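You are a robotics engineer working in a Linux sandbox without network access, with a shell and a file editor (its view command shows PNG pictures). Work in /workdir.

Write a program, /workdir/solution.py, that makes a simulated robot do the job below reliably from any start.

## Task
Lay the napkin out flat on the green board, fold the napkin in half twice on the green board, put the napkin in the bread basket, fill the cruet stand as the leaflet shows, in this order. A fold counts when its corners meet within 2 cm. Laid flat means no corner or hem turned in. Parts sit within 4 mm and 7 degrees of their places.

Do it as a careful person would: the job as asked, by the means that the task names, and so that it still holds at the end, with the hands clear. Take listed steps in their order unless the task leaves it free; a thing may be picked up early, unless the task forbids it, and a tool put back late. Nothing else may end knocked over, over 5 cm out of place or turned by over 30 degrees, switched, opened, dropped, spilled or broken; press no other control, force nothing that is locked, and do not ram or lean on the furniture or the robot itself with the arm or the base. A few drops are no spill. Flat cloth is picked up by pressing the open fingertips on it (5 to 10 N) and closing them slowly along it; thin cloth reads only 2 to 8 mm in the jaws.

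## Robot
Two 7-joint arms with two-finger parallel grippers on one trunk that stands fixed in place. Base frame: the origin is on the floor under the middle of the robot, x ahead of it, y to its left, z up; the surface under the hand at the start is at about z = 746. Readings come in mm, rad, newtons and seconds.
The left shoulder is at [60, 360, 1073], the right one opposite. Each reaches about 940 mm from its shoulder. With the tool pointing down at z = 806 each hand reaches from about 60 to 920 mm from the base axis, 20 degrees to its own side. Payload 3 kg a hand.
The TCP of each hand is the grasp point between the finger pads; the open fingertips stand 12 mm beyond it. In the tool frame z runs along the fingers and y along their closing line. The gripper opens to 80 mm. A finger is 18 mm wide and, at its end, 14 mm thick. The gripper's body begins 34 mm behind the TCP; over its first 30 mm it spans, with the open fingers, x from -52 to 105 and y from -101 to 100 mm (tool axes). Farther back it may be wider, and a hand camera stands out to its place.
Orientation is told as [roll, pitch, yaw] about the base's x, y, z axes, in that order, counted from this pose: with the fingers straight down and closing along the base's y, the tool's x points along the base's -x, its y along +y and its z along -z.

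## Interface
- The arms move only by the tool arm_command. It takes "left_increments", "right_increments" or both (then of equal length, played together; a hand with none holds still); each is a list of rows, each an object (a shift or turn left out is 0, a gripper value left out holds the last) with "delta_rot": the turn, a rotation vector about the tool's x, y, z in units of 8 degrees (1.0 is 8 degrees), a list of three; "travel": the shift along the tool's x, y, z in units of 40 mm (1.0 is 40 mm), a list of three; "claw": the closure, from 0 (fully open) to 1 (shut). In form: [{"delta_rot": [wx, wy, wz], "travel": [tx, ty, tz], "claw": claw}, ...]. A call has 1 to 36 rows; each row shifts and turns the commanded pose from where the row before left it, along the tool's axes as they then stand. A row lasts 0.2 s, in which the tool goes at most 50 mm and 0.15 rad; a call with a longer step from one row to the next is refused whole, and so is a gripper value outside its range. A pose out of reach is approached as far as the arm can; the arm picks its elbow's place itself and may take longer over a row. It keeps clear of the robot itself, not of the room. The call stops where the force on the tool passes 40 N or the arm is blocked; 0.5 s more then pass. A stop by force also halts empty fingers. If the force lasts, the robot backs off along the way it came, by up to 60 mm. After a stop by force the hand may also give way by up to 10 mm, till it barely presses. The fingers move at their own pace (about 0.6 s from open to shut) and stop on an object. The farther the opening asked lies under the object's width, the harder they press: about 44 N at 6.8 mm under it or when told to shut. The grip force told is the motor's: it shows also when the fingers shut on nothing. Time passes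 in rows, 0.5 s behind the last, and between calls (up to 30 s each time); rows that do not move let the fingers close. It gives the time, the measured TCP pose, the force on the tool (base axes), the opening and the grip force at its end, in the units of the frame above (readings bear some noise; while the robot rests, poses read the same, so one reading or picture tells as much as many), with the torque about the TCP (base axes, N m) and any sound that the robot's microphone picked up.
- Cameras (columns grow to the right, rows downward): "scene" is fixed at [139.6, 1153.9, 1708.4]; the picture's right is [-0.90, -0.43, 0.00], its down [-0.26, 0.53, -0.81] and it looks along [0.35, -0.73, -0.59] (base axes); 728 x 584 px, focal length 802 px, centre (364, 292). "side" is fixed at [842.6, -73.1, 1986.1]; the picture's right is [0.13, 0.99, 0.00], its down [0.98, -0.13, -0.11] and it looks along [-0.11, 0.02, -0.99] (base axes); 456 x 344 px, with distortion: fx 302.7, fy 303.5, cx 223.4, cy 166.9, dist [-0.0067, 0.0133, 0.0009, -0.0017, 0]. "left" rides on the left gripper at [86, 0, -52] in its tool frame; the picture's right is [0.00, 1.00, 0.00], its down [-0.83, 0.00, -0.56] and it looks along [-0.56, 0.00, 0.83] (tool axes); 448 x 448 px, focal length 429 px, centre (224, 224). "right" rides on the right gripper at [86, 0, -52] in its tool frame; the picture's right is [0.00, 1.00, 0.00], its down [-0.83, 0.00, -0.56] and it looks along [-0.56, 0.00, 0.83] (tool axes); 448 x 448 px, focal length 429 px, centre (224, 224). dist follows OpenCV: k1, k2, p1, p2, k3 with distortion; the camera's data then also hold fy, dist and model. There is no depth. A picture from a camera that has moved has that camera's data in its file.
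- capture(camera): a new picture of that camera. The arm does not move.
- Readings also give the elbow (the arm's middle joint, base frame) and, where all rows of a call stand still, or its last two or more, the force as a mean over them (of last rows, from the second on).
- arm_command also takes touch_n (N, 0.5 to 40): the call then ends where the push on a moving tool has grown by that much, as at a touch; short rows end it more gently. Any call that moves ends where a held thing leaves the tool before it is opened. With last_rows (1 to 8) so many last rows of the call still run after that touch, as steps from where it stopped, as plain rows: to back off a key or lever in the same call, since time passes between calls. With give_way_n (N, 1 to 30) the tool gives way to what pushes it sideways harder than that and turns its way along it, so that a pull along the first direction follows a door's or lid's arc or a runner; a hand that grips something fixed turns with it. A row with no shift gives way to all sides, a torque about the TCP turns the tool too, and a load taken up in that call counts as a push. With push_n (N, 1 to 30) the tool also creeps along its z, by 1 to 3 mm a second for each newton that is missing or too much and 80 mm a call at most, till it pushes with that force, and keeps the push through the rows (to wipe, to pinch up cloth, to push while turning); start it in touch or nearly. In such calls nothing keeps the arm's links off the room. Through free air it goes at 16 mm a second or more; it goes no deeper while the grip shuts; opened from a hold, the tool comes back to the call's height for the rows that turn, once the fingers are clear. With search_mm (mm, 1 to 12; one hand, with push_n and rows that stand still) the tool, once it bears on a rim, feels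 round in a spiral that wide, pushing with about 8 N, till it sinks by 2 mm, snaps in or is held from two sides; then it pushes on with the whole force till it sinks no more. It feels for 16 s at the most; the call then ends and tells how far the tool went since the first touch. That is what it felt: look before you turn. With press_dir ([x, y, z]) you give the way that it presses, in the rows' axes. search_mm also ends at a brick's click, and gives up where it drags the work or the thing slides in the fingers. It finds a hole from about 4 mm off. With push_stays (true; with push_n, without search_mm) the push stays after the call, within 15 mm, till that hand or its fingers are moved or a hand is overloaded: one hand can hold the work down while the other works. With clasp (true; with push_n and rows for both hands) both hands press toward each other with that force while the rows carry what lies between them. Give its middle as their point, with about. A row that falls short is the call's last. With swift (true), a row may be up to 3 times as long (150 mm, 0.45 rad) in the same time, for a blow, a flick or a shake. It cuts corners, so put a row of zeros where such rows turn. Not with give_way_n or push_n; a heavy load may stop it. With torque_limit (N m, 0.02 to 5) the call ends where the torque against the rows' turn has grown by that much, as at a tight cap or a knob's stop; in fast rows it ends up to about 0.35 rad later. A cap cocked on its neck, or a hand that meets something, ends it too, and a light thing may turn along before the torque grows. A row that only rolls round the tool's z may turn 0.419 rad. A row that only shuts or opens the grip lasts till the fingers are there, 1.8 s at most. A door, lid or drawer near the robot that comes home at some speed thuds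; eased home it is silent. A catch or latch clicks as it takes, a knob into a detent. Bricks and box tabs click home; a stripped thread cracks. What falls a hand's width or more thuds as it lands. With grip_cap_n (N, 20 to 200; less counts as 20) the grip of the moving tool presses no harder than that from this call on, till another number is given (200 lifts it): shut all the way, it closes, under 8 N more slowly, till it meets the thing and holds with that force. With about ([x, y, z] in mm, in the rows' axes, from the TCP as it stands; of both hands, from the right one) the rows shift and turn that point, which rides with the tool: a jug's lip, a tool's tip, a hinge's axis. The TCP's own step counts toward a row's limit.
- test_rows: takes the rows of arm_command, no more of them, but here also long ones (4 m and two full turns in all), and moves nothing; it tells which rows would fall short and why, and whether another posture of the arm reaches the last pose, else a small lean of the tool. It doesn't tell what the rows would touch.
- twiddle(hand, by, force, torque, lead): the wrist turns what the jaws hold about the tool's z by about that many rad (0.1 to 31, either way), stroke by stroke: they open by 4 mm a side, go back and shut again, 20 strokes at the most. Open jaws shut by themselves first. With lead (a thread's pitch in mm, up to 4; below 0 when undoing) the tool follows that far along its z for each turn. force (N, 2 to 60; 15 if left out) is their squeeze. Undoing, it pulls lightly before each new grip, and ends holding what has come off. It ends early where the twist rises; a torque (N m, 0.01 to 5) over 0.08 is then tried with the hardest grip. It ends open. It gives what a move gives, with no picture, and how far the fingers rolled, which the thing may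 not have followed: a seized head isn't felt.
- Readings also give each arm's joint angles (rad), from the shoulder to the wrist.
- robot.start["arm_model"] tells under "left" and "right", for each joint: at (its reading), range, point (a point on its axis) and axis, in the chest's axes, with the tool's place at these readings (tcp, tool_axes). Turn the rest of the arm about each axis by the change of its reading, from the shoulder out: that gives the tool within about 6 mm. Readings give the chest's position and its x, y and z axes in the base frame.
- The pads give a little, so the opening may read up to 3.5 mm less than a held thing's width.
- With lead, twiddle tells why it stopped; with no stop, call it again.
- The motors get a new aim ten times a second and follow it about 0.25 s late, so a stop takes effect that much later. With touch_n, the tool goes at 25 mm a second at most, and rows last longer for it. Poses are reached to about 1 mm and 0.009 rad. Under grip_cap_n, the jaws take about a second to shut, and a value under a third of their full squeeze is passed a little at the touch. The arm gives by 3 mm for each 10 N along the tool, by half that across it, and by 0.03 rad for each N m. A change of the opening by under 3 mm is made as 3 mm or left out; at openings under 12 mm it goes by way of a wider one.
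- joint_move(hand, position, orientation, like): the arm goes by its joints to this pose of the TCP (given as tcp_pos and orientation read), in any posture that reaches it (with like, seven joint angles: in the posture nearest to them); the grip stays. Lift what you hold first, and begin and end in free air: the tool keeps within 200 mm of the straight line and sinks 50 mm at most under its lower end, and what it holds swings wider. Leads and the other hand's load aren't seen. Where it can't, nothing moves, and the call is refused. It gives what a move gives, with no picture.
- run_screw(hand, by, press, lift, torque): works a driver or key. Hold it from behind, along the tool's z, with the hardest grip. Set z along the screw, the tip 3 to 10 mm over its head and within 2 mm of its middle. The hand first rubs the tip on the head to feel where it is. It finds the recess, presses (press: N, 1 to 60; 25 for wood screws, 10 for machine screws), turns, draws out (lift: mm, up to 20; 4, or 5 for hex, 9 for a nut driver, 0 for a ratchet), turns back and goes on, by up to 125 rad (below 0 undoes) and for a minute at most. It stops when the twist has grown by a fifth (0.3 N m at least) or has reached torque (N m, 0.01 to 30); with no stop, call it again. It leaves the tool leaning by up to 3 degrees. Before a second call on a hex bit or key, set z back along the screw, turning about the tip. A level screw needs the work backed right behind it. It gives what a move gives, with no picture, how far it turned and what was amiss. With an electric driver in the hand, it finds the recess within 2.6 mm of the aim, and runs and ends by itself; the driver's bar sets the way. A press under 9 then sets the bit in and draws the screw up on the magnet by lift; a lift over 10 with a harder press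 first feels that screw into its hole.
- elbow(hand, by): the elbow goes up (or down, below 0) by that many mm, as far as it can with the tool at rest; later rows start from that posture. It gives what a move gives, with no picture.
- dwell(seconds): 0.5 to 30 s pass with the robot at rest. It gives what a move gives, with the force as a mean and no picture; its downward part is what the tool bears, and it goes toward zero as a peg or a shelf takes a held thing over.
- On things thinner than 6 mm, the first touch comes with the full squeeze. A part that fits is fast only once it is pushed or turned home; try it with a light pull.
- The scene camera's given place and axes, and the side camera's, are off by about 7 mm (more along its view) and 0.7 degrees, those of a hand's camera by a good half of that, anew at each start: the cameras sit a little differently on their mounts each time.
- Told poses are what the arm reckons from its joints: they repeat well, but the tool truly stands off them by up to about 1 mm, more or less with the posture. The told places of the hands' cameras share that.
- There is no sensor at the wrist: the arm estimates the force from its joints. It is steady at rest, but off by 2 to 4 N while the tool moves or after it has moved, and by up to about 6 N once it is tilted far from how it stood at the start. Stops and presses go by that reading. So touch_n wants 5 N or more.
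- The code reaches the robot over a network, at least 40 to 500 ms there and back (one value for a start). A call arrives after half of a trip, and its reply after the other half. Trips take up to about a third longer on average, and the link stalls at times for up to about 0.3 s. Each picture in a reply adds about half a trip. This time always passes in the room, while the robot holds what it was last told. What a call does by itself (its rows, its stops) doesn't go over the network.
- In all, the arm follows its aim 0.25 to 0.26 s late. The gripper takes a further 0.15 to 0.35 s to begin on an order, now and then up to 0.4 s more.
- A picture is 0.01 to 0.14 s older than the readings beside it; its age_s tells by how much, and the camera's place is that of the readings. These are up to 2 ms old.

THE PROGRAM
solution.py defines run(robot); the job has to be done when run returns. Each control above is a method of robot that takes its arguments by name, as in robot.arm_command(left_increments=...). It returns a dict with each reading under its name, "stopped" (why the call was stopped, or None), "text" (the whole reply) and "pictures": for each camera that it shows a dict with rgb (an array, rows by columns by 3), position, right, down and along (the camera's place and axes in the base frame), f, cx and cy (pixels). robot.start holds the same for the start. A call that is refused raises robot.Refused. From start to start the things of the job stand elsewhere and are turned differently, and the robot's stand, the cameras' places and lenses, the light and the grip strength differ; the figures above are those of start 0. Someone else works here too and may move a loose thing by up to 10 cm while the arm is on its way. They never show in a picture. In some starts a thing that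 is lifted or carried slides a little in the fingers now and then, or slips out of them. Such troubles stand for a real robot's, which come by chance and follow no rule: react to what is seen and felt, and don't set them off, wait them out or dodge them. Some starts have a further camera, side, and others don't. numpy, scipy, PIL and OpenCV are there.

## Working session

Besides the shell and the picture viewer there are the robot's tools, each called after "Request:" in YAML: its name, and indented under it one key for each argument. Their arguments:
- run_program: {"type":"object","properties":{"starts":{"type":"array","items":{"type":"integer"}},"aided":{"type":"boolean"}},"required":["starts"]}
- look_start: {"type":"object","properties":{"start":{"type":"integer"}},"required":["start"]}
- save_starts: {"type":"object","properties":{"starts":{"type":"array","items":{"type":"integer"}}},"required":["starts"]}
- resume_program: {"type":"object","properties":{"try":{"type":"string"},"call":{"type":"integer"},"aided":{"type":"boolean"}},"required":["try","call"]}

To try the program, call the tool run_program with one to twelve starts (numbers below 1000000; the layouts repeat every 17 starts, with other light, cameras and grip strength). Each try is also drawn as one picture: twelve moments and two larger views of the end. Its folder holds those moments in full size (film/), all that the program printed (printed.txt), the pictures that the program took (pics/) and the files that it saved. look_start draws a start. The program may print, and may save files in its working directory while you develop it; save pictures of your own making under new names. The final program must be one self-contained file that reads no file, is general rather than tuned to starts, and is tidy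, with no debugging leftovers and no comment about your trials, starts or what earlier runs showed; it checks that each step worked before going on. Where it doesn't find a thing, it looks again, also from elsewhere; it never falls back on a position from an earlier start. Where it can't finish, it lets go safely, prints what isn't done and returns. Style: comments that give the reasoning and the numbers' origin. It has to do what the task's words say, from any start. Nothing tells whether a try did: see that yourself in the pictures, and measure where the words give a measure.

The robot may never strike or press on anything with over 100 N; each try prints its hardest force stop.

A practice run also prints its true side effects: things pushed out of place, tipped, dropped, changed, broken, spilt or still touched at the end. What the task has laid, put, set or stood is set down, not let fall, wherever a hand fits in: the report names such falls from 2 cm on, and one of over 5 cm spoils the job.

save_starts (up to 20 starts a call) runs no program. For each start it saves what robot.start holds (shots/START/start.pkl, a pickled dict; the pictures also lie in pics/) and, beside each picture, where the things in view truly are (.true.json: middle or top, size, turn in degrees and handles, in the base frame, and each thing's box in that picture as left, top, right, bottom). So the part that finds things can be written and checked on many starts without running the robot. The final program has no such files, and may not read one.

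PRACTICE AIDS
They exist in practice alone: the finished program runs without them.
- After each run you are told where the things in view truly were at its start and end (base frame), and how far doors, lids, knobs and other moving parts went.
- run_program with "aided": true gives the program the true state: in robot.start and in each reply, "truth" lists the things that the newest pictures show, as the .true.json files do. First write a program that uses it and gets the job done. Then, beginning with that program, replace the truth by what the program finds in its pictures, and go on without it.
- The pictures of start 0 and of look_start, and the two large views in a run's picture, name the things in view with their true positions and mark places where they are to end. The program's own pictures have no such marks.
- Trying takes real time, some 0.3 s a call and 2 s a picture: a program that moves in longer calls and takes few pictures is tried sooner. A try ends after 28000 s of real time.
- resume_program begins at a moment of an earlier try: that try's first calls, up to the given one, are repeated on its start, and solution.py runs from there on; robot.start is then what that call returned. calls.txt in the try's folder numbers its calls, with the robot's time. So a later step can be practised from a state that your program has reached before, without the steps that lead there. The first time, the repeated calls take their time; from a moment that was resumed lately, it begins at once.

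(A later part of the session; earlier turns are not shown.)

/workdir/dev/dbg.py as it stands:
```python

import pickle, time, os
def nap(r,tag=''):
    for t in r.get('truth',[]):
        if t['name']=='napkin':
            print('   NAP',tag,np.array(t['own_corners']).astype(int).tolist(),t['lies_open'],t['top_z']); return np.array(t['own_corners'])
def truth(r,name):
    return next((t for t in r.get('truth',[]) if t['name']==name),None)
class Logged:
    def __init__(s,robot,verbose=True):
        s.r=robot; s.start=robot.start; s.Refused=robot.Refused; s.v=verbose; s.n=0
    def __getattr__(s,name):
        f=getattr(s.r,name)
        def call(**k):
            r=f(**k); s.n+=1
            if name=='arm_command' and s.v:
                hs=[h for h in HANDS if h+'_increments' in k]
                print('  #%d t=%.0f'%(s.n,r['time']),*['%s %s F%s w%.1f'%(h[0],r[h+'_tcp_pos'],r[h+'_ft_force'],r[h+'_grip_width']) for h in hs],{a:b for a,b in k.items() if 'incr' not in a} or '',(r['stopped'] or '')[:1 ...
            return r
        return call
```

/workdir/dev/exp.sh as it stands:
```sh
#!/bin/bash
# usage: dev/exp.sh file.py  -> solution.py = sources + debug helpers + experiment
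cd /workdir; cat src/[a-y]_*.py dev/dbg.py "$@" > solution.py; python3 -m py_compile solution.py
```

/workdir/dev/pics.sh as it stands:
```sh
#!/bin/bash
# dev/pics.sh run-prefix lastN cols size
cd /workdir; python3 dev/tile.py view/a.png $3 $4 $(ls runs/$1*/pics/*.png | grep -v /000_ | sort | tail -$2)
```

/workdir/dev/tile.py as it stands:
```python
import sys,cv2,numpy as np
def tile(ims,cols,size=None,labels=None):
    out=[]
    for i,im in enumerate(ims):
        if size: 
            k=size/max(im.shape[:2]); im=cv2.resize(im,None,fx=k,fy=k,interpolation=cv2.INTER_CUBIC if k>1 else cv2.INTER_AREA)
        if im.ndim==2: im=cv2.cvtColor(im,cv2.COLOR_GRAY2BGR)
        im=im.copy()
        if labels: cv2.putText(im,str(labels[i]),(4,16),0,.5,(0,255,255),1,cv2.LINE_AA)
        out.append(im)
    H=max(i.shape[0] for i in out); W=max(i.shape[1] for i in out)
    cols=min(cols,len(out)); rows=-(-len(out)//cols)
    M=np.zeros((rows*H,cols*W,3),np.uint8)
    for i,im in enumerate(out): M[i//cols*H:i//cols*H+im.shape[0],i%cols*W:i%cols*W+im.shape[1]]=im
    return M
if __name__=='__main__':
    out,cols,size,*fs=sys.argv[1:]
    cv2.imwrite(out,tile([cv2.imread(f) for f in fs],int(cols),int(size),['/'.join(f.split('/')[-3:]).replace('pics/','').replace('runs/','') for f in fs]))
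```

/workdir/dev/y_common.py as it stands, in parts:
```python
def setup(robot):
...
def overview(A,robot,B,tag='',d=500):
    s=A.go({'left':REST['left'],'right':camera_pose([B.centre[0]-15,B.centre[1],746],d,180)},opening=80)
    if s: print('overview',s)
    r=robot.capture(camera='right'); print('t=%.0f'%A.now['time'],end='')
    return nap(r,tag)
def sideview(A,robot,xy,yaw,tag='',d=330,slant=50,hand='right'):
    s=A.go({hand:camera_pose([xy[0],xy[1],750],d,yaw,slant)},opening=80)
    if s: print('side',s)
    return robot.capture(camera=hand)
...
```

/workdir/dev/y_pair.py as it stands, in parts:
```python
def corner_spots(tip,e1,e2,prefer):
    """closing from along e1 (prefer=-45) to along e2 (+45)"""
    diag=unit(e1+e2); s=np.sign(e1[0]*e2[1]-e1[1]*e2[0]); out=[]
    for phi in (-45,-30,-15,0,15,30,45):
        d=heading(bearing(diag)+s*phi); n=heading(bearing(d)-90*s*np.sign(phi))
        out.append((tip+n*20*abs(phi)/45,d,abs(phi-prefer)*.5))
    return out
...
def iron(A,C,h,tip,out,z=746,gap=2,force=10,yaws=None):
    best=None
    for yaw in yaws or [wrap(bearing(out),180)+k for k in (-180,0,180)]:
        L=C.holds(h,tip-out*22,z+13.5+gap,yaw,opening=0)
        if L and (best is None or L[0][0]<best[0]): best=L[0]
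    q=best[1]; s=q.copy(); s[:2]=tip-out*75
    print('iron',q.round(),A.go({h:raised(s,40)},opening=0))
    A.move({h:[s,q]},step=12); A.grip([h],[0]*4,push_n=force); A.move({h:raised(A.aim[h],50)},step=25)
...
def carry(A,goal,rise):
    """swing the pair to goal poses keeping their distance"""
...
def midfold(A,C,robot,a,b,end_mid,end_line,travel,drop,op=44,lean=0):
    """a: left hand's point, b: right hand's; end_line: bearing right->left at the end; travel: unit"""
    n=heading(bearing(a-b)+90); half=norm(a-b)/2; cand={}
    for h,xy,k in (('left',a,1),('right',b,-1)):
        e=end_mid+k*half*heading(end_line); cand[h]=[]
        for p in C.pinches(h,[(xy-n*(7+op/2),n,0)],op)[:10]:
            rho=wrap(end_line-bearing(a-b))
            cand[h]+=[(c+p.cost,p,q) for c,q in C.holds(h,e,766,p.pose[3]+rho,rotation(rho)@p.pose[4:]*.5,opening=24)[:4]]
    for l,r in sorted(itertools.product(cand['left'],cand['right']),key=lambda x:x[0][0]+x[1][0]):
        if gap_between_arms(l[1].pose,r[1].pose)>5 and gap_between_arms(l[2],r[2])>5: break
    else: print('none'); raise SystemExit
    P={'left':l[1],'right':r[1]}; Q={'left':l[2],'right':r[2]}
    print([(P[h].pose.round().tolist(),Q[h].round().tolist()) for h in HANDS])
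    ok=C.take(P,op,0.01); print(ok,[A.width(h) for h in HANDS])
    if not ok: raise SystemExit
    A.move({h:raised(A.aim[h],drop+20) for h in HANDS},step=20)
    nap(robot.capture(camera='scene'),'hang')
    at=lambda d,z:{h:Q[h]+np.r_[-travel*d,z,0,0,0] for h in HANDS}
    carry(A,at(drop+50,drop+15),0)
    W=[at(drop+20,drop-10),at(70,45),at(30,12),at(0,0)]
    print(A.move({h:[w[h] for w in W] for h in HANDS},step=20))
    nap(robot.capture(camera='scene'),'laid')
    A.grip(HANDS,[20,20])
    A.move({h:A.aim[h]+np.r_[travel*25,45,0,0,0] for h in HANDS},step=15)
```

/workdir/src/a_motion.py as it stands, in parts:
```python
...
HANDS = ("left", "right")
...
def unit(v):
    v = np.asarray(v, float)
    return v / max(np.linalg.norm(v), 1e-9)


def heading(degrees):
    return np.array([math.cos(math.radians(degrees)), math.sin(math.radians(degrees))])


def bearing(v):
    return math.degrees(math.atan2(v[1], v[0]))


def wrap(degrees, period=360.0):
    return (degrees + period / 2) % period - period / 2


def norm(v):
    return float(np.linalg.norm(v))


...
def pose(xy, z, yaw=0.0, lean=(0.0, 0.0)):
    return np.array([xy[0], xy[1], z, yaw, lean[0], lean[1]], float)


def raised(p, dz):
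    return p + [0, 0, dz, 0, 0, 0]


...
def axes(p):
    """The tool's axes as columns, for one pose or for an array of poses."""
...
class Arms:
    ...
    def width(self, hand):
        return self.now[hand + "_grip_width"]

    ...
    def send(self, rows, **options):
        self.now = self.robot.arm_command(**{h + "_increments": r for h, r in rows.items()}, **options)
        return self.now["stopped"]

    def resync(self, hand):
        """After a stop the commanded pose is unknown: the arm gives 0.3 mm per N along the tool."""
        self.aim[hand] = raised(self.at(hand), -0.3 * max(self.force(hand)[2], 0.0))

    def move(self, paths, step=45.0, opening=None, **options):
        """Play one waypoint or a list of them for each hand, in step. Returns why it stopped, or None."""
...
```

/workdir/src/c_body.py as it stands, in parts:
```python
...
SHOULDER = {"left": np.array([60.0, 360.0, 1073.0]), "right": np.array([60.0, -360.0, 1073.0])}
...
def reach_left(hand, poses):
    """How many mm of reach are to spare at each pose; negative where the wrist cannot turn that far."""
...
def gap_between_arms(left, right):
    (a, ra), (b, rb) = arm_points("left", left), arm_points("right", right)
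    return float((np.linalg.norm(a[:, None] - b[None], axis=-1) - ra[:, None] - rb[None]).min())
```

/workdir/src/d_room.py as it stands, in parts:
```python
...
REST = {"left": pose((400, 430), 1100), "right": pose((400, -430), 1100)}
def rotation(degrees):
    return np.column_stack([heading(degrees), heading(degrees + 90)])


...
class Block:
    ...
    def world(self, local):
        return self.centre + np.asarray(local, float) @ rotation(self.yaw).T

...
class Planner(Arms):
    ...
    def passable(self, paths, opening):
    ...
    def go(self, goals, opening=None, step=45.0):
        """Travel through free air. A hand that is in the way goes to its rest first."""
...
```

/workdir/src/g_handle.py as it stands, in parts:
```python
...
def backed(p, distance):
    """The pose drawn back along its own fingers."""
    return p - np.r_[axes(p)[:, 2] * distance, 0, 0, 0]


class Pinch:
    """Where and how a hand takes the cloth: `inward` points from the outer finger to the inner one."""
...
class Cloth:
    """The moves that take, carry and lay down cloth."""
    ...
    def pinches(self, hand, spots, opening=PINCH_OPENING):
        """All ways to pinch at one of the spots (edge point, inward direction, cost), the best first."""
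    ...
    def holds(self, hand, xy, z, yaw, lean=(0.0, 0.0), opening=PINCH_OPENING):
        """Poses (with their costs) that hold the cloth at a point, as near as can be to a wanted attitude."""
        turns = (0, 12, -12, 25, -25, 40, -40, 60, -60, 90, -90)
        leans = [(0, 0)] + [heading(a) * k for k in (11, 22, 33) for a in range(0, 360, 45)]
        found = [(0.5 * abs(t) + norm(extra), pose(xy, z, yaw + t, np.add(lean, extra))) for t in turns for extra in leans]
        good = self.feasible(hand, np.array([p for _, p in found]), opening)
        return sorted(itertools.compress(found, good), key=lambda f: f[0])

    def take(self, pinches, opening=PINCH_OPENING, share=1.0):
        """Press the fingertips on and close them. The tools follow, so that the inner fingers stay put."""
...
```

Request:
resume_program:
  try: "019_start0"
  call: 92
  aided: true

```text
start 0: the program ran to its end; ended at 213 s after 18 calls; force stops 0; side effects: none; picture: runs/025_start0/film.png
truly, at the start (base frame, mm): napkin middle [586.0, -309.0, 758.0], its own corners [[638.0, -295.0, 740.0], [674.0, -344.0, 762.0], [602.0, -392.0, 778.0], [512.0, -215.0, 741.0]], 29% lying open; green board top [645.0, 40.0, 746.0], turned 90.0 degrees; bread basket top [860.0, -352.0, 745.0], turned -89.0 degrees; cruet stand middle [739.0, 482.0, 796.0], turned -112.0 degrees; oil cruet middle [476.0, 279.0, 810.0], turned -132.0 degrees; chilli oil bottle middle [731.0, 284.0, 789.0], turned -150.0 degrees; vinegar cruet middle [606.0, 373.0, 810.0], turned -104.0 degrees; salt shaker middle [603.0, 552.0, 773.0], turned 129.0 degrees; toothpick holder middle [612.0, 479.0, 771.0], turned -154.0 degrees; pepper shaker middle [548.0, 302.0, 773.0],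 turned 99.0 degrees; cruet stand leaflet middle [965.0, 375.0, 873.0], turned -84.0 degrees
truly, at the end (base frame, mm): napkin middle [711.0, 87.0, 760.0], its own corners [[621.0, 210.0, 747.0], [778.0, -46.0, 747.0], [797.0, -51.0, 747.0], [649.0, 203.0, 747.0]], 26% lying open; green board top [645.0, 40.0, 746.0], turned 90.0 degrees; bread basket top [860.0, -352.0, 745.0], turned -89.0 degrees; cruet stand middle [739.0, 482.0, 796.0], turned -112.0 degrees; oil cruet middle [476.0, 279.0, 810.0], turned -132.0 degrees; chilli oil bottle middle [731.0, 284.0, 789.0], turned -150.0 degrees; vinegar cruet middle [606.0, 373.0, 810.0], turned -104.0 degrees; salt shaker middle [603.0, 552.0, 773.0], turned 129.0 degrees; toothpick holder middle [612.0, 479.0, 771.0], turned -154.0 degrees; pepper shaker middle [548.0, 302.0, 773.0], turned 99.0 degrees; bread basket middle [860.0, -352.0, 760.0], turned -89.0 degrees
   NAP  [[469, 190, 747], [451, -131, 749], [781, -152, 747], [782, 175, 766]] 0.98 766.0
[([625.0, 153.0, 760.0, -93.0, 1.0, 16.0], [499.0, 67.0, 766.0, -45.0, -6.0, 6.0]), ([610.0, -107.0, 760.0, 87.0, 0.0, 0.0], [682.0, -116.0, 766.0, 135.0, 0.0, 0.0])]
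True [2.2, 2.0]
   NAP hang [[633, 191, 788], [607, -131, 785], [610, -150, 767], [652, 162, 772]] 0.11 933.0
carry True the left hand fell short by 4 mm
the left hand fell short by 236 mm
   NAP laid [[609, 220, 772], [791, -44, 789], [807, -53, 768], [646, 214, 764]] 0.11 933.0
t=209   NAP  [[621, 210, 747], [778, -46, 747], [797, -51, 747], [649, 203, 747]] 0.26 801.0
none
```

```bash
cd /workdir; dev/pics.sh 025 8 4 400
```

```text
(no output)
```

View /workdir/view/a.png

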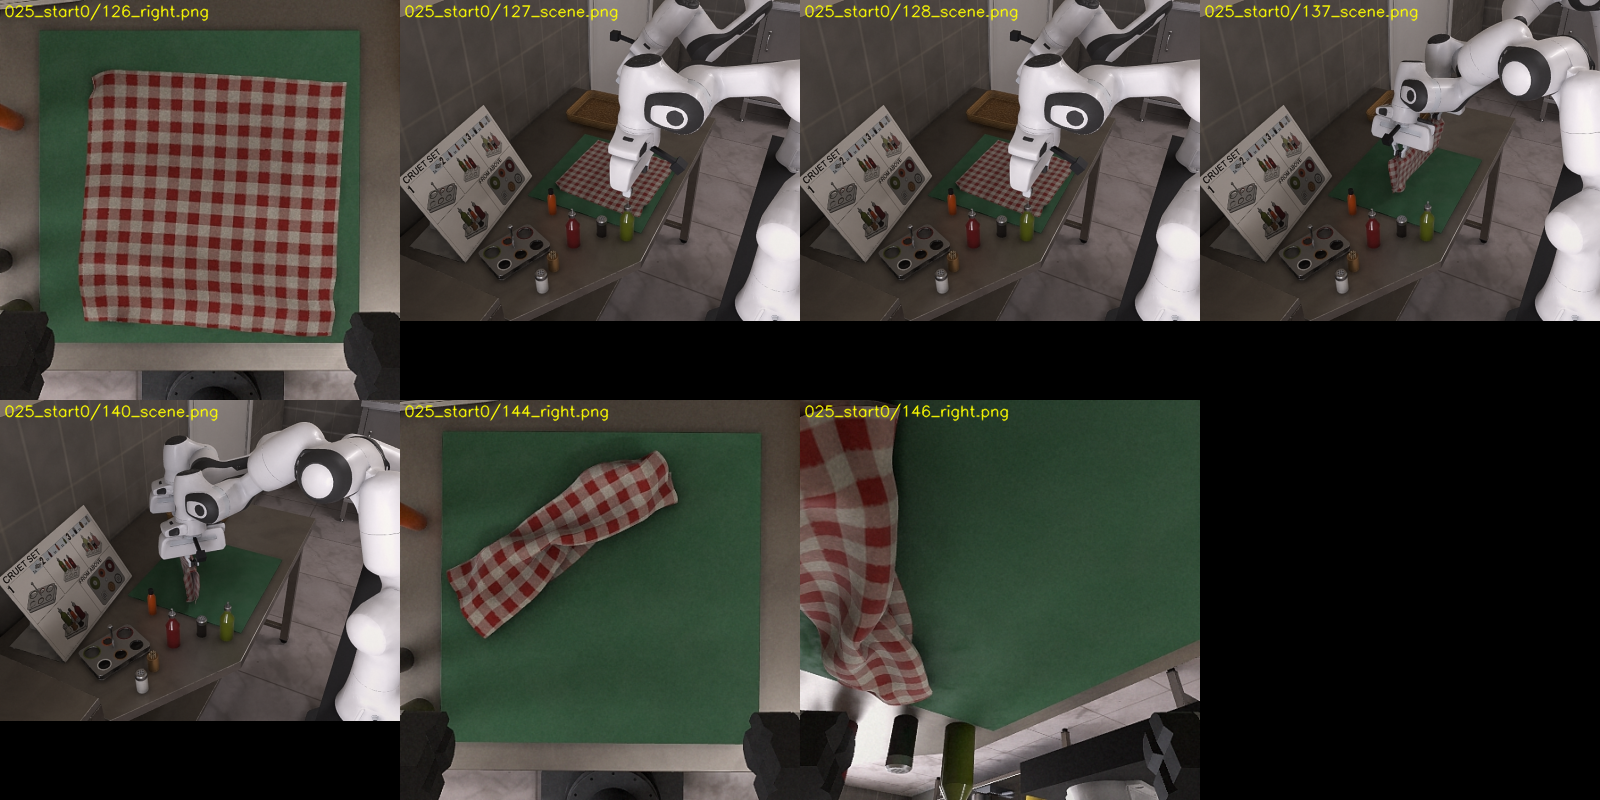

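```bash
cd /workdir; cat > dev/y7.py <<'E'
def run(robot):
    robot=Logged(robot,0); A,B=setup(robot); C=Cloth(A,B)
    K=nap(robot.capture(camera='scene'))[:,:2]; K[3]=K[3]+(18,10); A.go({'right':REST['right']})
    a,b=(K[0]+K[3])/2-(11,0),(K[1]+K[2])/2-(11,0); u=unit(b-a)
    n=heading(210)
    midfold(A,C,robot,a+u*35,b-u*35,B.world((-50,-25))+n*70,120,n,150)
    K=overview(A,robot,B)[:,:2]
    sideview(A,robot,B.world((-50,-120)),120,d=260,slant=60)
    m0,m1=(K[0]+K[3])/2,(K[1]+K[2])/2; c=(m0+m1)/2
    n=heading(bearing(m0-m1)+90); n*=-np.sign(n[1])
    global gap_between_arms
    g=gap_between_arms; gap_between_arms=lambda a,b:g(a,b)+40
    midfold(A,C,robot,c+n*22,c+n*135,B.world((-120,-40)),70,heading(160),150)
    overview(A,robot,B)
    sideview(A,robot,B.world((-20,-20)),60,d=300)
E
python3 - <<'E'
p='/workdir/dev/y_pair.py'; s=open(p).read()
s=s.replace("for p in C.pinches(h,[(xy-n*(7+op/2),n,0)],op)[:10]:","for p in C.pinches(h,[(xy-n*(7+op/2),n,0)],op)[:18]:")
open(p,'w').write(s)
E
dev/exp.sh dev/y_common.py dev/y_pair.py dev/y7.py
```

```text
(no output)
```

Request:
resume_program:
  try: "019_start0"
  call: 92
  aided: true

```text
start 0: the program ran to its end; ended at 254 s after 33 calls; force stops 0; side effects: none; picture: runs/026_start0/film.png
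truly, at the start (base frame, mm): napkin middle [586.0, -309.0, 758.0], its own corners [[638.0, -295.0, 740.0], [674.0, -344.0, 762.0], [602.0, -392.0, 778.0], [512.0, -215.0, 741.0]], 29% lying open; green board top [645.0, 40.0, 746.0], turned 90.0 degrees; bread basket top [860.0, -352.0, 745.0], turned -89.0 degrees; cruet stand middle [739.0, 482.0, 796.0], turned -112.0 degrees; oil cruet middle [476.0, 279.0, 810.0], turned -132.0 degrees; chilli oil bottle middle [731.0, 284.0, 789.0], turned -150.0 degrees; vinegar cruet middle [606.0, 373.0, 810.0], turned -104.0 degrees; salt shaker middle [603.0, 552.0, 773.0], turned 129.0 degrees; toothpick holder middle [612.0, 479.0, 771.0], turned -154.0 degrees; pepper shaker middle [548.0, 302.0, 773.0], turned 99.0 degrees; cruet stand leaflet middle [965.0, 375.0, 873.0], turned -84.0 degrees
truly, at the end (base frame, mm): napkin middle [585.0, -27.0, 754.0], its own corners [[614.0, -56.0, 747.0], [677.0, -66.0, 769.0], [698.0, 33.0, 747.0], [632.0, 47.0, 747.0]], 29% lying open; green board top [645.0, 40.0, 746.0], turned 90.0 degrees; bread basket top [860.0, -352.0, 745.0], turned -89.0 degrees; cruet stand middle [739.0, 482.0, 796.0], turned -112.0 degrees; oil cruet middle [476.0, 279.0, 810.0], turned -132.0 degrees; chilli oil bottle middle [731.0, 284.0, 789.0], turned -150.0 degrees; vinegar cruet middle [606.0, 373.0, 810.0], turned -104.0 degrees; salt shaker middle [603.0, 552.0, 773.0], turned 129.0 degrees; toothpick holder middle [612.0, 479.0, 771.0], turned -154.0 degrees; pepper shaker middle [548.0, 302.0, 773.0], turned 99.0 degrees; bread basket middle [860.0, -352.0, 760.0], turned -89.0 degrees
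   NAP  [[469, 190, 747], [451, -131, 749], [781, -152, 747], [782, 175, 766]] 0.98 766.0
[([622.0, 153.0, 760.0, -93.0, 1.0, 16.0], [469.0, 92.0, 766.0, -60.0, -4.0, 7.0]), ([607.0, -107.0, 760.0, 87.0, 0.0, 0.0], [599.0, -132.0, 766.0, 120.0, 0.0, 0.0])]
True [2.0, 2.0]
   NAP hang [[618, 190, 786], [606, -95, 777], [615, -141, 764], [647, 161, 776]] 0.13 929.0
carry True None
None
   NAP laid [[533, 180, 750], [702, -106, 747], [745, -94, 747], [576, 167, 747]] 0.46 769.0
t=206   NAP  [[541, 181, 751], [712, -102, 747], [751, -91, 747], [584, 168, 747]] 0.52 781.0
[([628.0, 27.0, 760.0, -148.0, -0.0, -0.0], [544.0, 53.0, 766.0, -110.0, 0.0, 0.0]), ([532.0, -32.0, 760.0, 32.0, 14.0, 8.0], [506.0, -53.0, 766.0, 70.0, 14.0, 8.0])]
True [2.0, 2.0]
   NAP hang [[585, 37, 747], [607, -10, 750], [665, 22, 759], [654, 70, 772]] 0.09 929.0
carry True None
None
   NAP laid [[614, -56, 747], [676, -67, 770], [700, 31, 747], [634, 46, 747]] 0.29 777.0
t=248   NAP  [[614, -56, 747], [677, -66, 769], [698, 33, 747], [632, 47, 747]] 0.29 777.0
```

```bash
cd /workdir; dev/pics.sh 026 8 4 400
```

```text
(no output)
```

View /workdir/view/a.png

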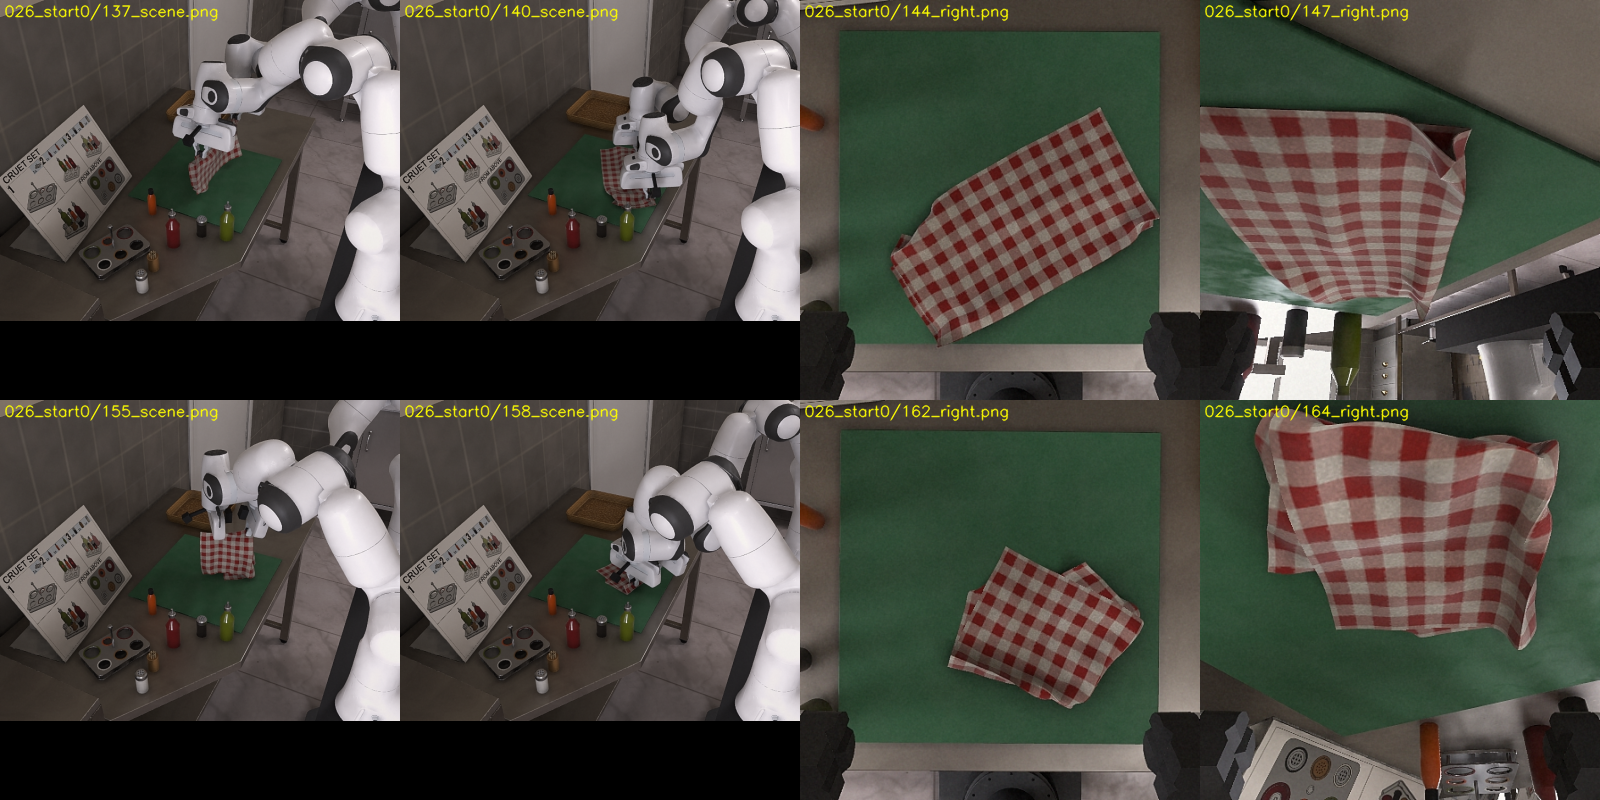

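```bash
cd /workdir; cat >> dev/y_pair.py <<'E'
def reachable(h,p):
    p=p.copy(); d=unit(p[:2]-SHOULDER[h][:2])
    for _ in range(14):
        if not -99<reach_left(h,p)<15: break
        p[4:]+=4*d
    return p
def rows_to(A,h,goal):
    a=A.aim[h]; R=axes(a)
    return [{'travel':(R.T@(goal[:3]-a[:3])/40).tolist(),'delta_rot':(Rotation.from_matrix(R.T@axes(goal)).as_rotvec(degrees=True)/8).tolist()}]
def release(A,inward,op=44,push=4):
    rows={}
    for h,w in inward.items():
        t=(axes(A.aim[h]).T@np.r_[-w,0]*op/2/8/40).tolist()
        rows[h]=[{'claw':1.}]*3+[{'claw':1-x/80,'travel':t} for x in np.linspace(0,op,9)[1:]]+[{}]*2
    A.send(rows,push_n=push)
    for h in rows: A.resync(h)
    A.move({h:backed(A.aim[h],45) for h in rows},step=25)
def zfold(A,C,robot,P,travel,hem,L,inset,ident,back=(0,0)):
    """P pinches held; final travel direction (bearing); hem = wanted middle of the lower hem; L = hanging length"""
    s=dict(A.aim); half=norm(s['left'][:2]-s['right'][:2])/2; b0=bearing(s['left']-s['right']); b1=travel-90; rho=wrap(b1-b0); t=heading(travel)
    Q={h:C.holds(h,hem-t*inset+k*half*heading(b1),763,s[h][3]+rho)[0][1] for h,k in zip(HANDS,(1,-1))}
    print('Q',[Q[h].round().tolist() for h in HANDS],'gap',gap_between_arms(Q['left'],Q['right']))
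    def at(d,z,k=0):
        out={}
        for h in HANDS:
            q=Q[h]+np.r_[-t*(d-inset),z,0,0,0]; q[4:]*=k; out[h]=reachable(h,q)
        return out
    def play(W,step=25):
        W={h:[w[h] for w in W] for h in HANDS}; print('play',A.passable(W,0),A.move(W,step=step))
    A.move({h:raised(A.aim[h],25) for h in HANDS},step=15)
    mid=(s['left'][:2]+s['right'][:2])/2; body=heading(b0-90)
    play([{h:s[h]+np.r_[body*L*.35,L*.75,0,0,0] for h in HANDS},{h:s[h]+np.r_[body*L*.35,L+15,0,0,0] for h in HANDS}],35)
    carry(A,at(-50,L+10),0)
    nap(robot.capture(camera='scene'),'hang')
    play([at(-25,L-25),at(70,L-85),at(185,L-175),at(185,L-185),at(130,100,.5),at(80,70,1)])
    K=nap(robot.capture(camera='scene'),'half')[:,:2]; robot.capture(camera='left'); robot.capture(camera='right')
    shift=(K[ident[0]]+K[ident[1]])/2-hem+np.array(back); print('shift',shift)
    for h in HANDS: Q[h][:2]+=shift
    play([at(inset+12,25,1),at(inset,6,1),at(inset,0,1)],15)
    nap(robot.capture(camera='scene'),'down')
    release(A,{h:rotation(A.aim[h][3]-P[h].pose[3])@P[h].inward for h in HANDS})
E
cat > dev/y8.py <<'E'
def run(robot):
    robot=Logged(robot,0); A,B=setup(robot); C=Cloth(A,B)
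    K=nap(robot.capture(camera='scene'))[:,:2]; A.go({'right':REST['right']})
    for b,ll,lr in ((90,0,0),(60,0,0),(35,0,0),(35,0,16),(35,16,16),(0,0,16),(0,8,30)):
        m=B.world((-100,-100)); g={'left':pose(m+heading(180-b)*60,900,-b,-heading(180-b)*lr),'right':pose(m-heading(180-b)*60,900,180-b,heading(180-b)*ll)}
        r=robot.test_rows(**{h+'_increments':rows_to(A,h,g[h]) for h in HANDS})
        print(b,ll,lr,'%.0f'%gap_between_arms(g['left'],g['right']),r['text'][:260].replace('\n',' '),list(r))
    sp=lambda i,j,k:corner_spots(K[i],unit(K[j]-K[i]),unit(K[k]-K[i]),0)
    P={'left':C.pinches('left',sp(0,3,1))[0],'right':C.pinches('right',sp(1,2,0))[0]}
    ok=C.take(P); print(ok,[A.width(h) for h in HANDS],[P[h].pose.round().tolist() for h in HANDS])
    if not ok: return
    zfold(A,C,robot,P,150,B.world((-15,-20))+heading(150)*85,295,36,(2,3),-heading(150)*5)
    overview(A,robot,B)
    sideview(A,robot,B.world((-80,-120)),100,d=260,slant=50)
E
dev/exp.sh dev/y_common.py dev/y_pair.py dev/y8.py
```

```text
(no output)
```

Request:
resume_program:
  try: "019_start0"
  call: 92
  aided: true

```text
start 0: the program ran to its end; ended at 222 s after 31 calls; force stops 0; side effects: none; picture: runs/027_start0/film.png
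truly, at the start (base frame, mm): napkin middle [586.0, -309.0, 758.0], its own corners [[638.0, -295.0, 740.0], [674.0, -344.0, 762.0], [602.0, -392.0, 778.0], [512.0, -215.0, 741.0]], 29% lying open; green board top [645.0, 40.0, 746.0], turned 90.0 degrees; bread basket top [860.0, -352.0, 745.0], turned -89.0 degrees; cruet stand middle [739.0, 482.0, 796.0], turned -112.0 degrees; oil cruet middle [476.0, 279.0, 810.0], turned -132.0 degrees; chilli oil bottle middle [731.0, 284.0, 789.0], turned -150.0 degrees; vinegar cruet middle [606.0, 373.0, 810.0], turned -104.0 degrees; salt shaker middle [603.0, 552.0, 773.0], turned 129.0 degrees; toothpick holder middle [612.0, 479.0, 771.0], turned -154.0 degrees; pepper shaker middle [548.0, 302.0, 773.0], turned 99.0 degrees; cruet stand leaflet middle [965.0, 375.0, 873.0], turned -84.0 degrees
truly, at the end (base frame, mm): napkin middle [621.0, 15.0, 748.0], its own corners [[638.0, 178.0, 752.0], [483.0, -99.0, 748.0], [469.0, -99.0, 747.0], [627.0, 193.0, 747.0]], 50% lying open; green board top [645.0, 40.0, 746.0], turned 90.0 degrees; bread basket top [860.0, -352.0, 745.0], turned -89.0 degrees; cruet stand middle [739.0, 482.0, 796.0], turned -112.0 degrees; oil cruet middle [476.0, 279.0, 810.0], turned -132.0 degrees; chilli oil bottle middle [731.0, 284.0, 789.0], turned -150.0 degrees; vinegar cruet middle [606.0, 373.0, 810.0], turned -104.0 degrees; salt shaker middle [603.0, 552.0, 773.0], turned 129.0 degrees; toothpick holder middle [612.0, 479.0, 771.0], turned -154.0 degrees; pepper shaker middle [548.0, 302.0, 773.0], turned 99.0 degrees; bread basket middle [860.0, -352.0, 760.0], turned -89.0 degrees
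   NAP  [[469, 190, 747], [451, -131, 749], [781, -152, 747], [782, 175, 766]] 0.98 766.0
90 0 0 -50 every row is in reach ['stopped', 'text', 'every row is in reach', 'truth', 'pictures']
60 0 0 -50 every row is in reach ['stopped', 'text', 'every row is in reach', 'truth', 'pictures']
35 0 0 -50 left hand would fall short: row 1 (row 1: the arm would meet the other arm; short by 22.0 mm and 0.035 rad; another posture of the arm reaches the last pose) ['stopped', 'text', 'left hand would fall short', 'truth', 'pictures']
35 0 16 -15 left hand would fall short: row 1 (row 1: the arm would meet the other arm; short by 10.0 mm and 0.017 rad; another posture of the arm reaches the last pose) ['stopped', 'text', 'left hand would fall short', 'truth', 'pictures']
35 16 16 31 every row is in reach ['stopped', 'text', 'every row is in reach', 'truth', 'pictures']
0 0 16 -57 left hand would fall short: row 1 (row 1: the arm would meet the other arm; short by 10.0 mm and 0.0 rad; another posture of the arm reaches the last pose) right hand would fall short: row 1 (row 1: the arm would meet the other arm; short by 8.0 mm and 0.052 r ['stopped', 'text', 'left hand would fall short', 'right hand would fall short', 'truth', 'pictures']
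0 8 30 5 every row is in reach ['stopped', 'text', 'every row is in reach', 'truth', 'pictures']
True [2.2, 2.2] [[490.0, 169.0, 760.0, 57.0, 4.0, 7.0], [473.0, -112.0, 760.0, -48.0, 0.0, -0.0]]
Q [[651.0, 154.0, 763.0, 31.0, 0.0, 11.0], [524.0, -65.0, 763.0, -62.0, 0.0, 0.0]] gap 56.78605685621454
play True None
carry True None
   NAP hang [[581, 202, 1052], [444, -25, 1046], [537, -80, 778], [616, 219, 786]] 0.19 1073.0
play True None
   NAP half [[693, 139, 818], [558, -92, 813], [483, -102, 747], [625, 201, 747]] 0.5 838.0
shift [  1.94228634 -15.5       ]
play True None
   NAP down [[657, 145, 748], [519, -87, 747], [482, -101, 747], [631, 200, 747]] 0.51 769.0
t=217   NAP  [[638, 178, 752], [483, -99, 748], [469, -99, 747], [627, 193, 747]] 0.5 765.0
```

```bash
cd /workdir; dev/pics.sh 027 7 4 400
```

```text
(no output)
```

View /workdir/view/a.png

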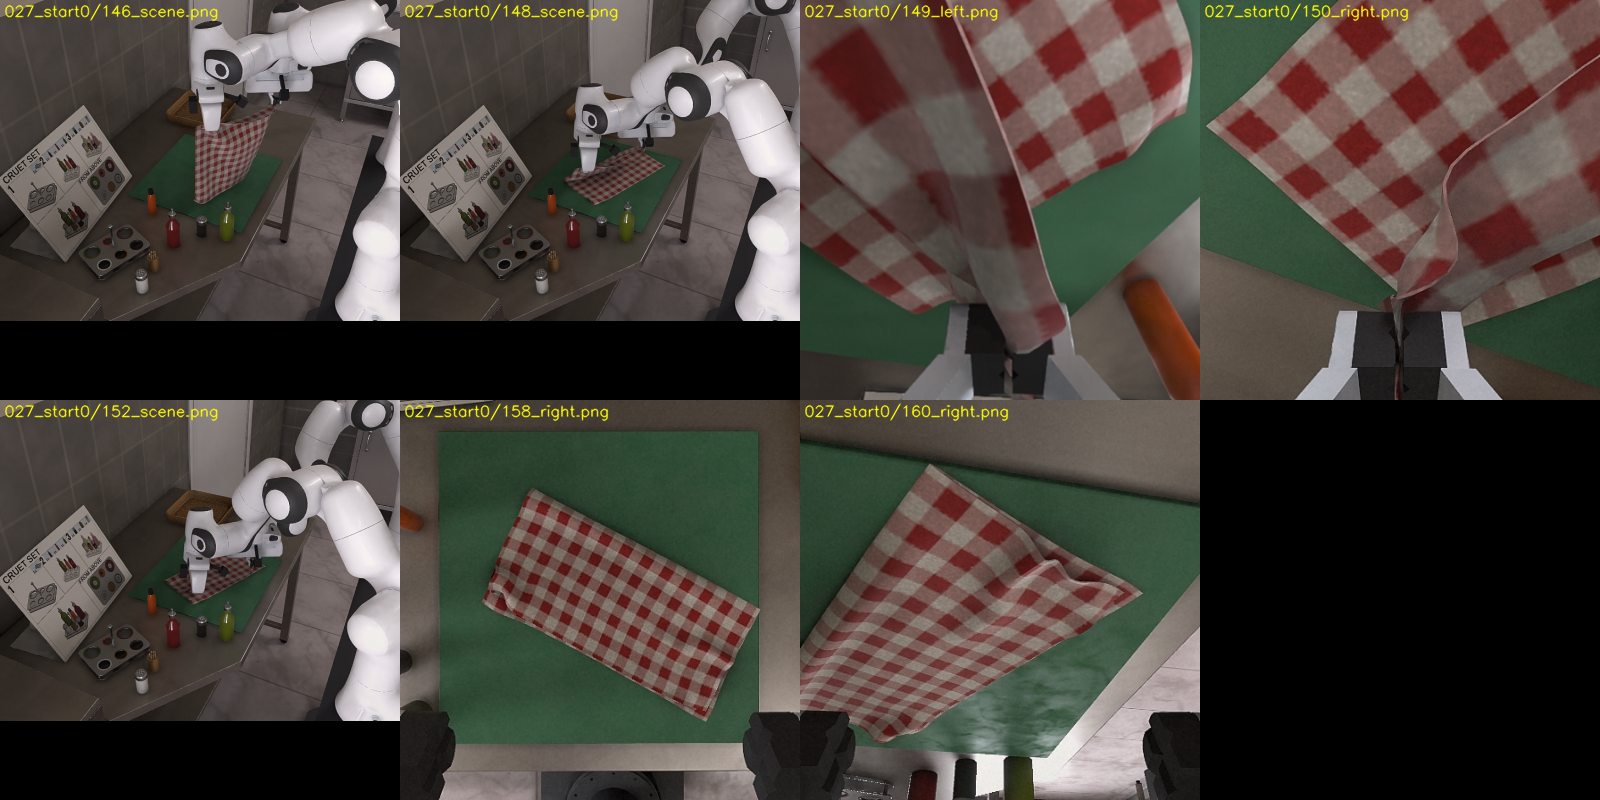

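```bash
cd /workdir; tail -2 runs/027_start0/calls.txt; cat > dev/y9.py <<'E'
def pair_pinch(A,C,spots):
    c={h:C.pinches(h,spots[h])[:24] for h in HANDS}
    for l,r in sorted(itertools.product(c['left'],c['right']),key=lambda x:x[0].cost+x[1].cost):
        if gap_between_arms(l.pose,r.pose)>0: return {'left':l,'right':r}
    print('no pair'); raise SystemExit
def run(robot):
    robot=Logged(robot,0); A,B=setup(robot); C=Cloth(A,B)
    K=nap(robot.capture(camera='scene'))[:,:2]
    along=unit(K[3]-K[2]); across=heading(bearing(along)-90)
    iron(A,C,'right',K[2],-unit(along+across),gap=3.5,force=8); A.go({'right':REST['right']})
    iron(A,C,'left',K[3],unit(along-across),gap=3.5,force=8)
    K=overview(A,robot,B)[:,:2]; A.go({'right':REST['right']})
    e=K[2]-along*10
    P=pair_pinch(A,C,{'left':[(e+across*25,along,0)],'right':[(e+across*135,along,0)]})
    ok=C.take(P); print(ok,[A.width(h) for h in HANDS],[P[h].pose.round().tolist() for h in HANDS])
    A.move({h:raised(A.aim[h],40) for h in HANDS},step=15)
    robot.capture(camera='left'); nap(robot.capture(camera='right'),'lifted')
E
dev/exp.sh dev/y_common.py dev/y_pair.py dev/y9.py
```

```text
122 221.5 s arm_command
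123 221.8 s capture
```

Request:
resume_program:
  try: "027_start0"
  call: 123
  aided: true

```text
start 0: the program ran to its end; ended at 272 s after 21 calls; force stops 0; side effects: napkin is still touched; picture: runs/028_start0/film.png
truly, at the start (base frame, mm): napkin middle [586.0, -309.0, 758.0], its own corners [[638.0, -295.0, 740.0], [674.0, -344.0, 762.0], [602.0, -392.0, 778.0], [512.0, -215.0, 741.0]], 29% lying open; green board top [645.0, 40.0, 746.0], turned 90.0 degrees; bread basket top [860.0, -352.0, 745.0], turned -89.0 degrees; cruet stand middle [739.0, 482.0, 796.0], turned -112.0 degrees; oil cruet middle [476.0, 279.0, 810.0], turned -132.0 degrees; chilli oil bottle middle [731.0, 284.0, 789.0], turned -150.0 degrees; vinegar cruet middle [606.0, 373.0, 810.0], turned -104.0 degrees; salt shaker middle [603.0, 552.0, 773.0], turned 129.0 degrees; toothpick holder middle [612.0, 479.0, 771.0], turned -154.0 degrees; pepper shaker middle [548.0, 302.0, 773.0], turned 99.0 degrees; cruet stand leaflet middle [965.0, 375.0, 873.0], turned -84.0 degrees
truly, at the end (base frame, mm): napkin middle [619.0, 49.0, 754.0], its own corners [[625.0, 221.0, 755.0], [504.0, -44.0, 788.0], [494.0, -39.0, 787.0], [615.0, 225.0, 747.0]], 46% lying open; green board top [645.0, 40.0, 746.0], turned 90.0 degrees; bread basket top [860.0, -352.0, 745.0], turned -89.0 degrees; cruet stand middle [739.0, 482.0, 796.0], turned -112.0 degrees; oil cruet middle [476.0, 279.0, 810.0], turned -132.0 degrees; chilli oil bottle middle [731.0, 284.0, 789.0], turned -150.0 degrees; vinegar cruet middle [606.0, 373.0, 810.0], turned -104.0 degrees; salt shaker middle [603.0, 552.0, 773.0], turned 129.0 degrees; toothpick holder middle [612.0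, 479.0, 771.0], turned -154.0 degrees; pepper shaker middle [548.0, 302.0, 773.0], turned 99.0 degrees; bread basket middle [860.0, -352.0, 760.0], turned -89.0 degrees
   NAP  [[638, 178, 752], [483, -99, 748], [469, -99, 747], [627, 193, 747]] 0.5 765.0
iron [490. -93. 763.  17.   0.   0.] None
iron [633. 172. 763.  82.   8.   8.] None
t=250   NAP  [[623, 226, 754], [486, -72, 748], [475, -74, 747], [612, 230, 747]] 0.51 759.0
True [3.3, 2.2] [[506.0, -69.0, 760.0, -28.0, 7.0, -4.0], [603.0, -122.0, 760.0, 152.0, -21.0, 11.0]]
   NAP lifted [[625, 221, 755], [504, -44, 788], [495, -39, 787], [615, 225, 747]] 0.46 801.0
```

```bash
cd /workdir; dev/pics.sh 028 3 3 448
```

```text
(no output)
```

View /workdir/view/a.png

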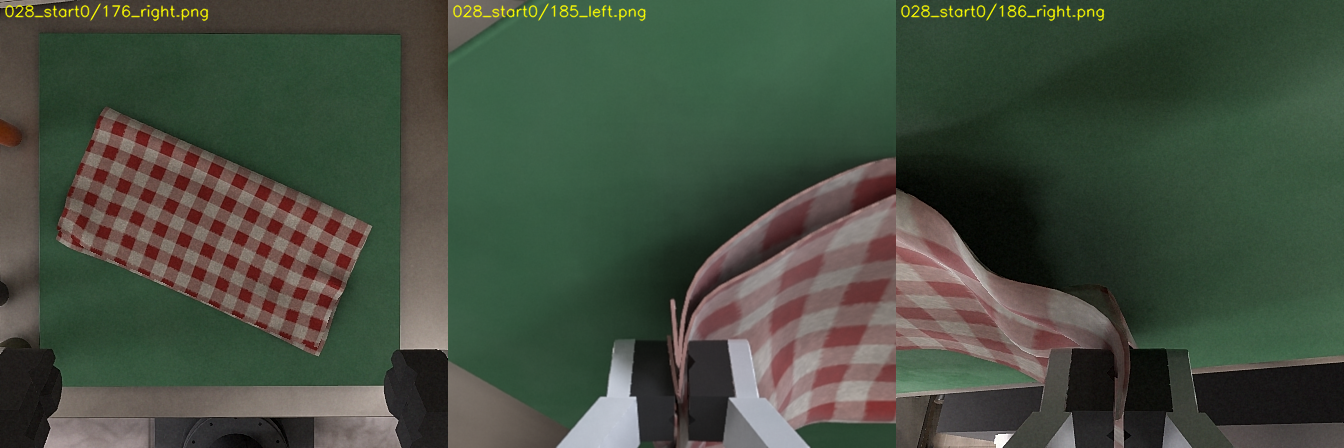

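```bash
cd /workdir; tail -2 runs/028_start0/calls.txt; python3 - <<'E'
p='/workdir/dev/y_pair.py'; s=open(p).read()
s=s.replace("""    Q={h:C.holds(h,hem-t*inset+k*half*heading(b1),763,s[h][3]+rho)[0][1] for h,k in zip(HANDS,(1,-1))}
""","""    Q={h:C.holds(h,hem-t*inset+k*half*heading(b1),764,s[h][3]+rho,rotation(rho)@s[h][4:])[0][1] for h,k in zip(HANDS,(1,-1))}
""").replace("q[4:]*=k;","q[4:]*=max(k,half<80);")
open(p,'w').write(s)
E
cat > dev/y9.py <<'E'
def run(robot):
    robot=Logged(robot,0); A,B=setup(robot); C=Cloth(A,B)
    P={h:Pinch(A.aim[h].copy(),heading(65),0) for h in HANDS}
    A.aim={h:A.aim[h] for h in HANDS}
    zfold(A,C,robot,P,180,B.world((-140,-40)),285,41,(0,3),(0,-80))
    overview(A,robot,B)
    sideview(A,robot,B.world((-80,-40)),100,d=260,slant=50)
    sideview(A,robot,B.world((-80,-40)),0,d=260,slant=50)
E
dev/exp.sh dev/y_common.py dev/y_pair.py dev/y9.py
```

```text
143 270.9 s capture
144 271.3 s capture
```

Request:
resume_program:
  try: "028_start0"
  call: 144
  aided: true

```text
start 0: the program ran to its end; ended at 306 s after 19 calls; force stops 0; side effects: none; picture: runs/029_start0/film.png
truly, at the start (base frame, mm): napkin middle [586.0, -309.0, 758.0], its own corners [[638.0, -295.0, 740.0], [674.0, -344.0, 762.0], [602.0, -392.0, 778.0], [512.0, -215.0, 741.0]], 29% lying open; green board top [645.0, 40.0, 746.0], turned 90.0 degrees; bread basket top [860.0, -352.0, 745.0], turned -89.0 degrees; cruet stand middle [739.0, 482.0, 796.0], turned -112.0 degrees; oil cruet middle [476.0, 279.0, 810.0], turned -132.0 degrees; chilli oil bottle middle [731.0, 284.0, 789.0], turned -150.0 degrees; vinegar cruet middle [606.0, 373.0, 810.0], turned -104.0 degrees; salt shaker middle [603.0, 552.0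, 773.0], turned 129.0 degrees; toothpick holder middle [612.0, 479.0, 771.0], turned -154.0 degrees; pepper shaker middle [548.0, 302.0, 773.0], turned 99.0 degrees; cruet stand leaflet middle [965.0, 375.0, 873.0], turned -84.0 degrees
truly, at the end (base frame, mm): napkin middle [529.0, 18.0, 750.0], its own corners [[483.0, 100.0, 749.0], [493.0, 83.0, 761.0], [485.0, 89.0, 753.0], [431.0, 82.0, 741.0]], 26% lying open; green board top [645.0, 40.0, 746.0], turned 90.0 degrees; bread basket top [860.0, -352.0, 745.0], turned -89.0 degrees; cruet stand middle [739.0, 482.0, 796.0], turned -112.0 degrees; oil cruet middle [476.0, 279.0, 810.0], turned -132.0 degrees; chilli oil bottle middle [731.0, 284.0, 789.0], turned -150.0 degrees; vinegar cruet middle [606.0, 373.0, 810.0], turned -104.0 degrees; salt shaker middle [603.0, 552.0, 773.0], turned 129.0 degrees; toothpick holder middle [612.0, 479.0, 771.0], turned -154.0 degrees; pepper shaker middle [548.0, 302.0, 773.0], turned 99.0 degrees
Q [[546.0, 54.0, 764.0, -89.0, 1.0, -9.0], [546.0, -54.0, 764.0, 90.0, 2.0, 24.0]] gap 20.31288185725353
play True None
carry False None
   NAP hang [[455, 95, 752], [453, 68, 1052], [453, 78, 1050], [450, 92, 747]] 0.08 1065.0
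play True None
   NAP half [[506, 102, 747], [582, 66, 827], [582, 77, 825], [468, 94, 747]] 0.27 840.0
shift [-18.  18.]
play True None
   NAP down [[504, 101, 751], [525, 83, 757], [525, 93, 755], [454, 86, 747]] 0.25 773.0
t=297   NAP  [[483, 100, 749], [493, 83, 761], [485, 89, 753], [431, 82, 741]] 0.26 769.0
```

```bash
cd /workdir; dev/pics.sh 029 8 4 400
```

```text
(no output)
```

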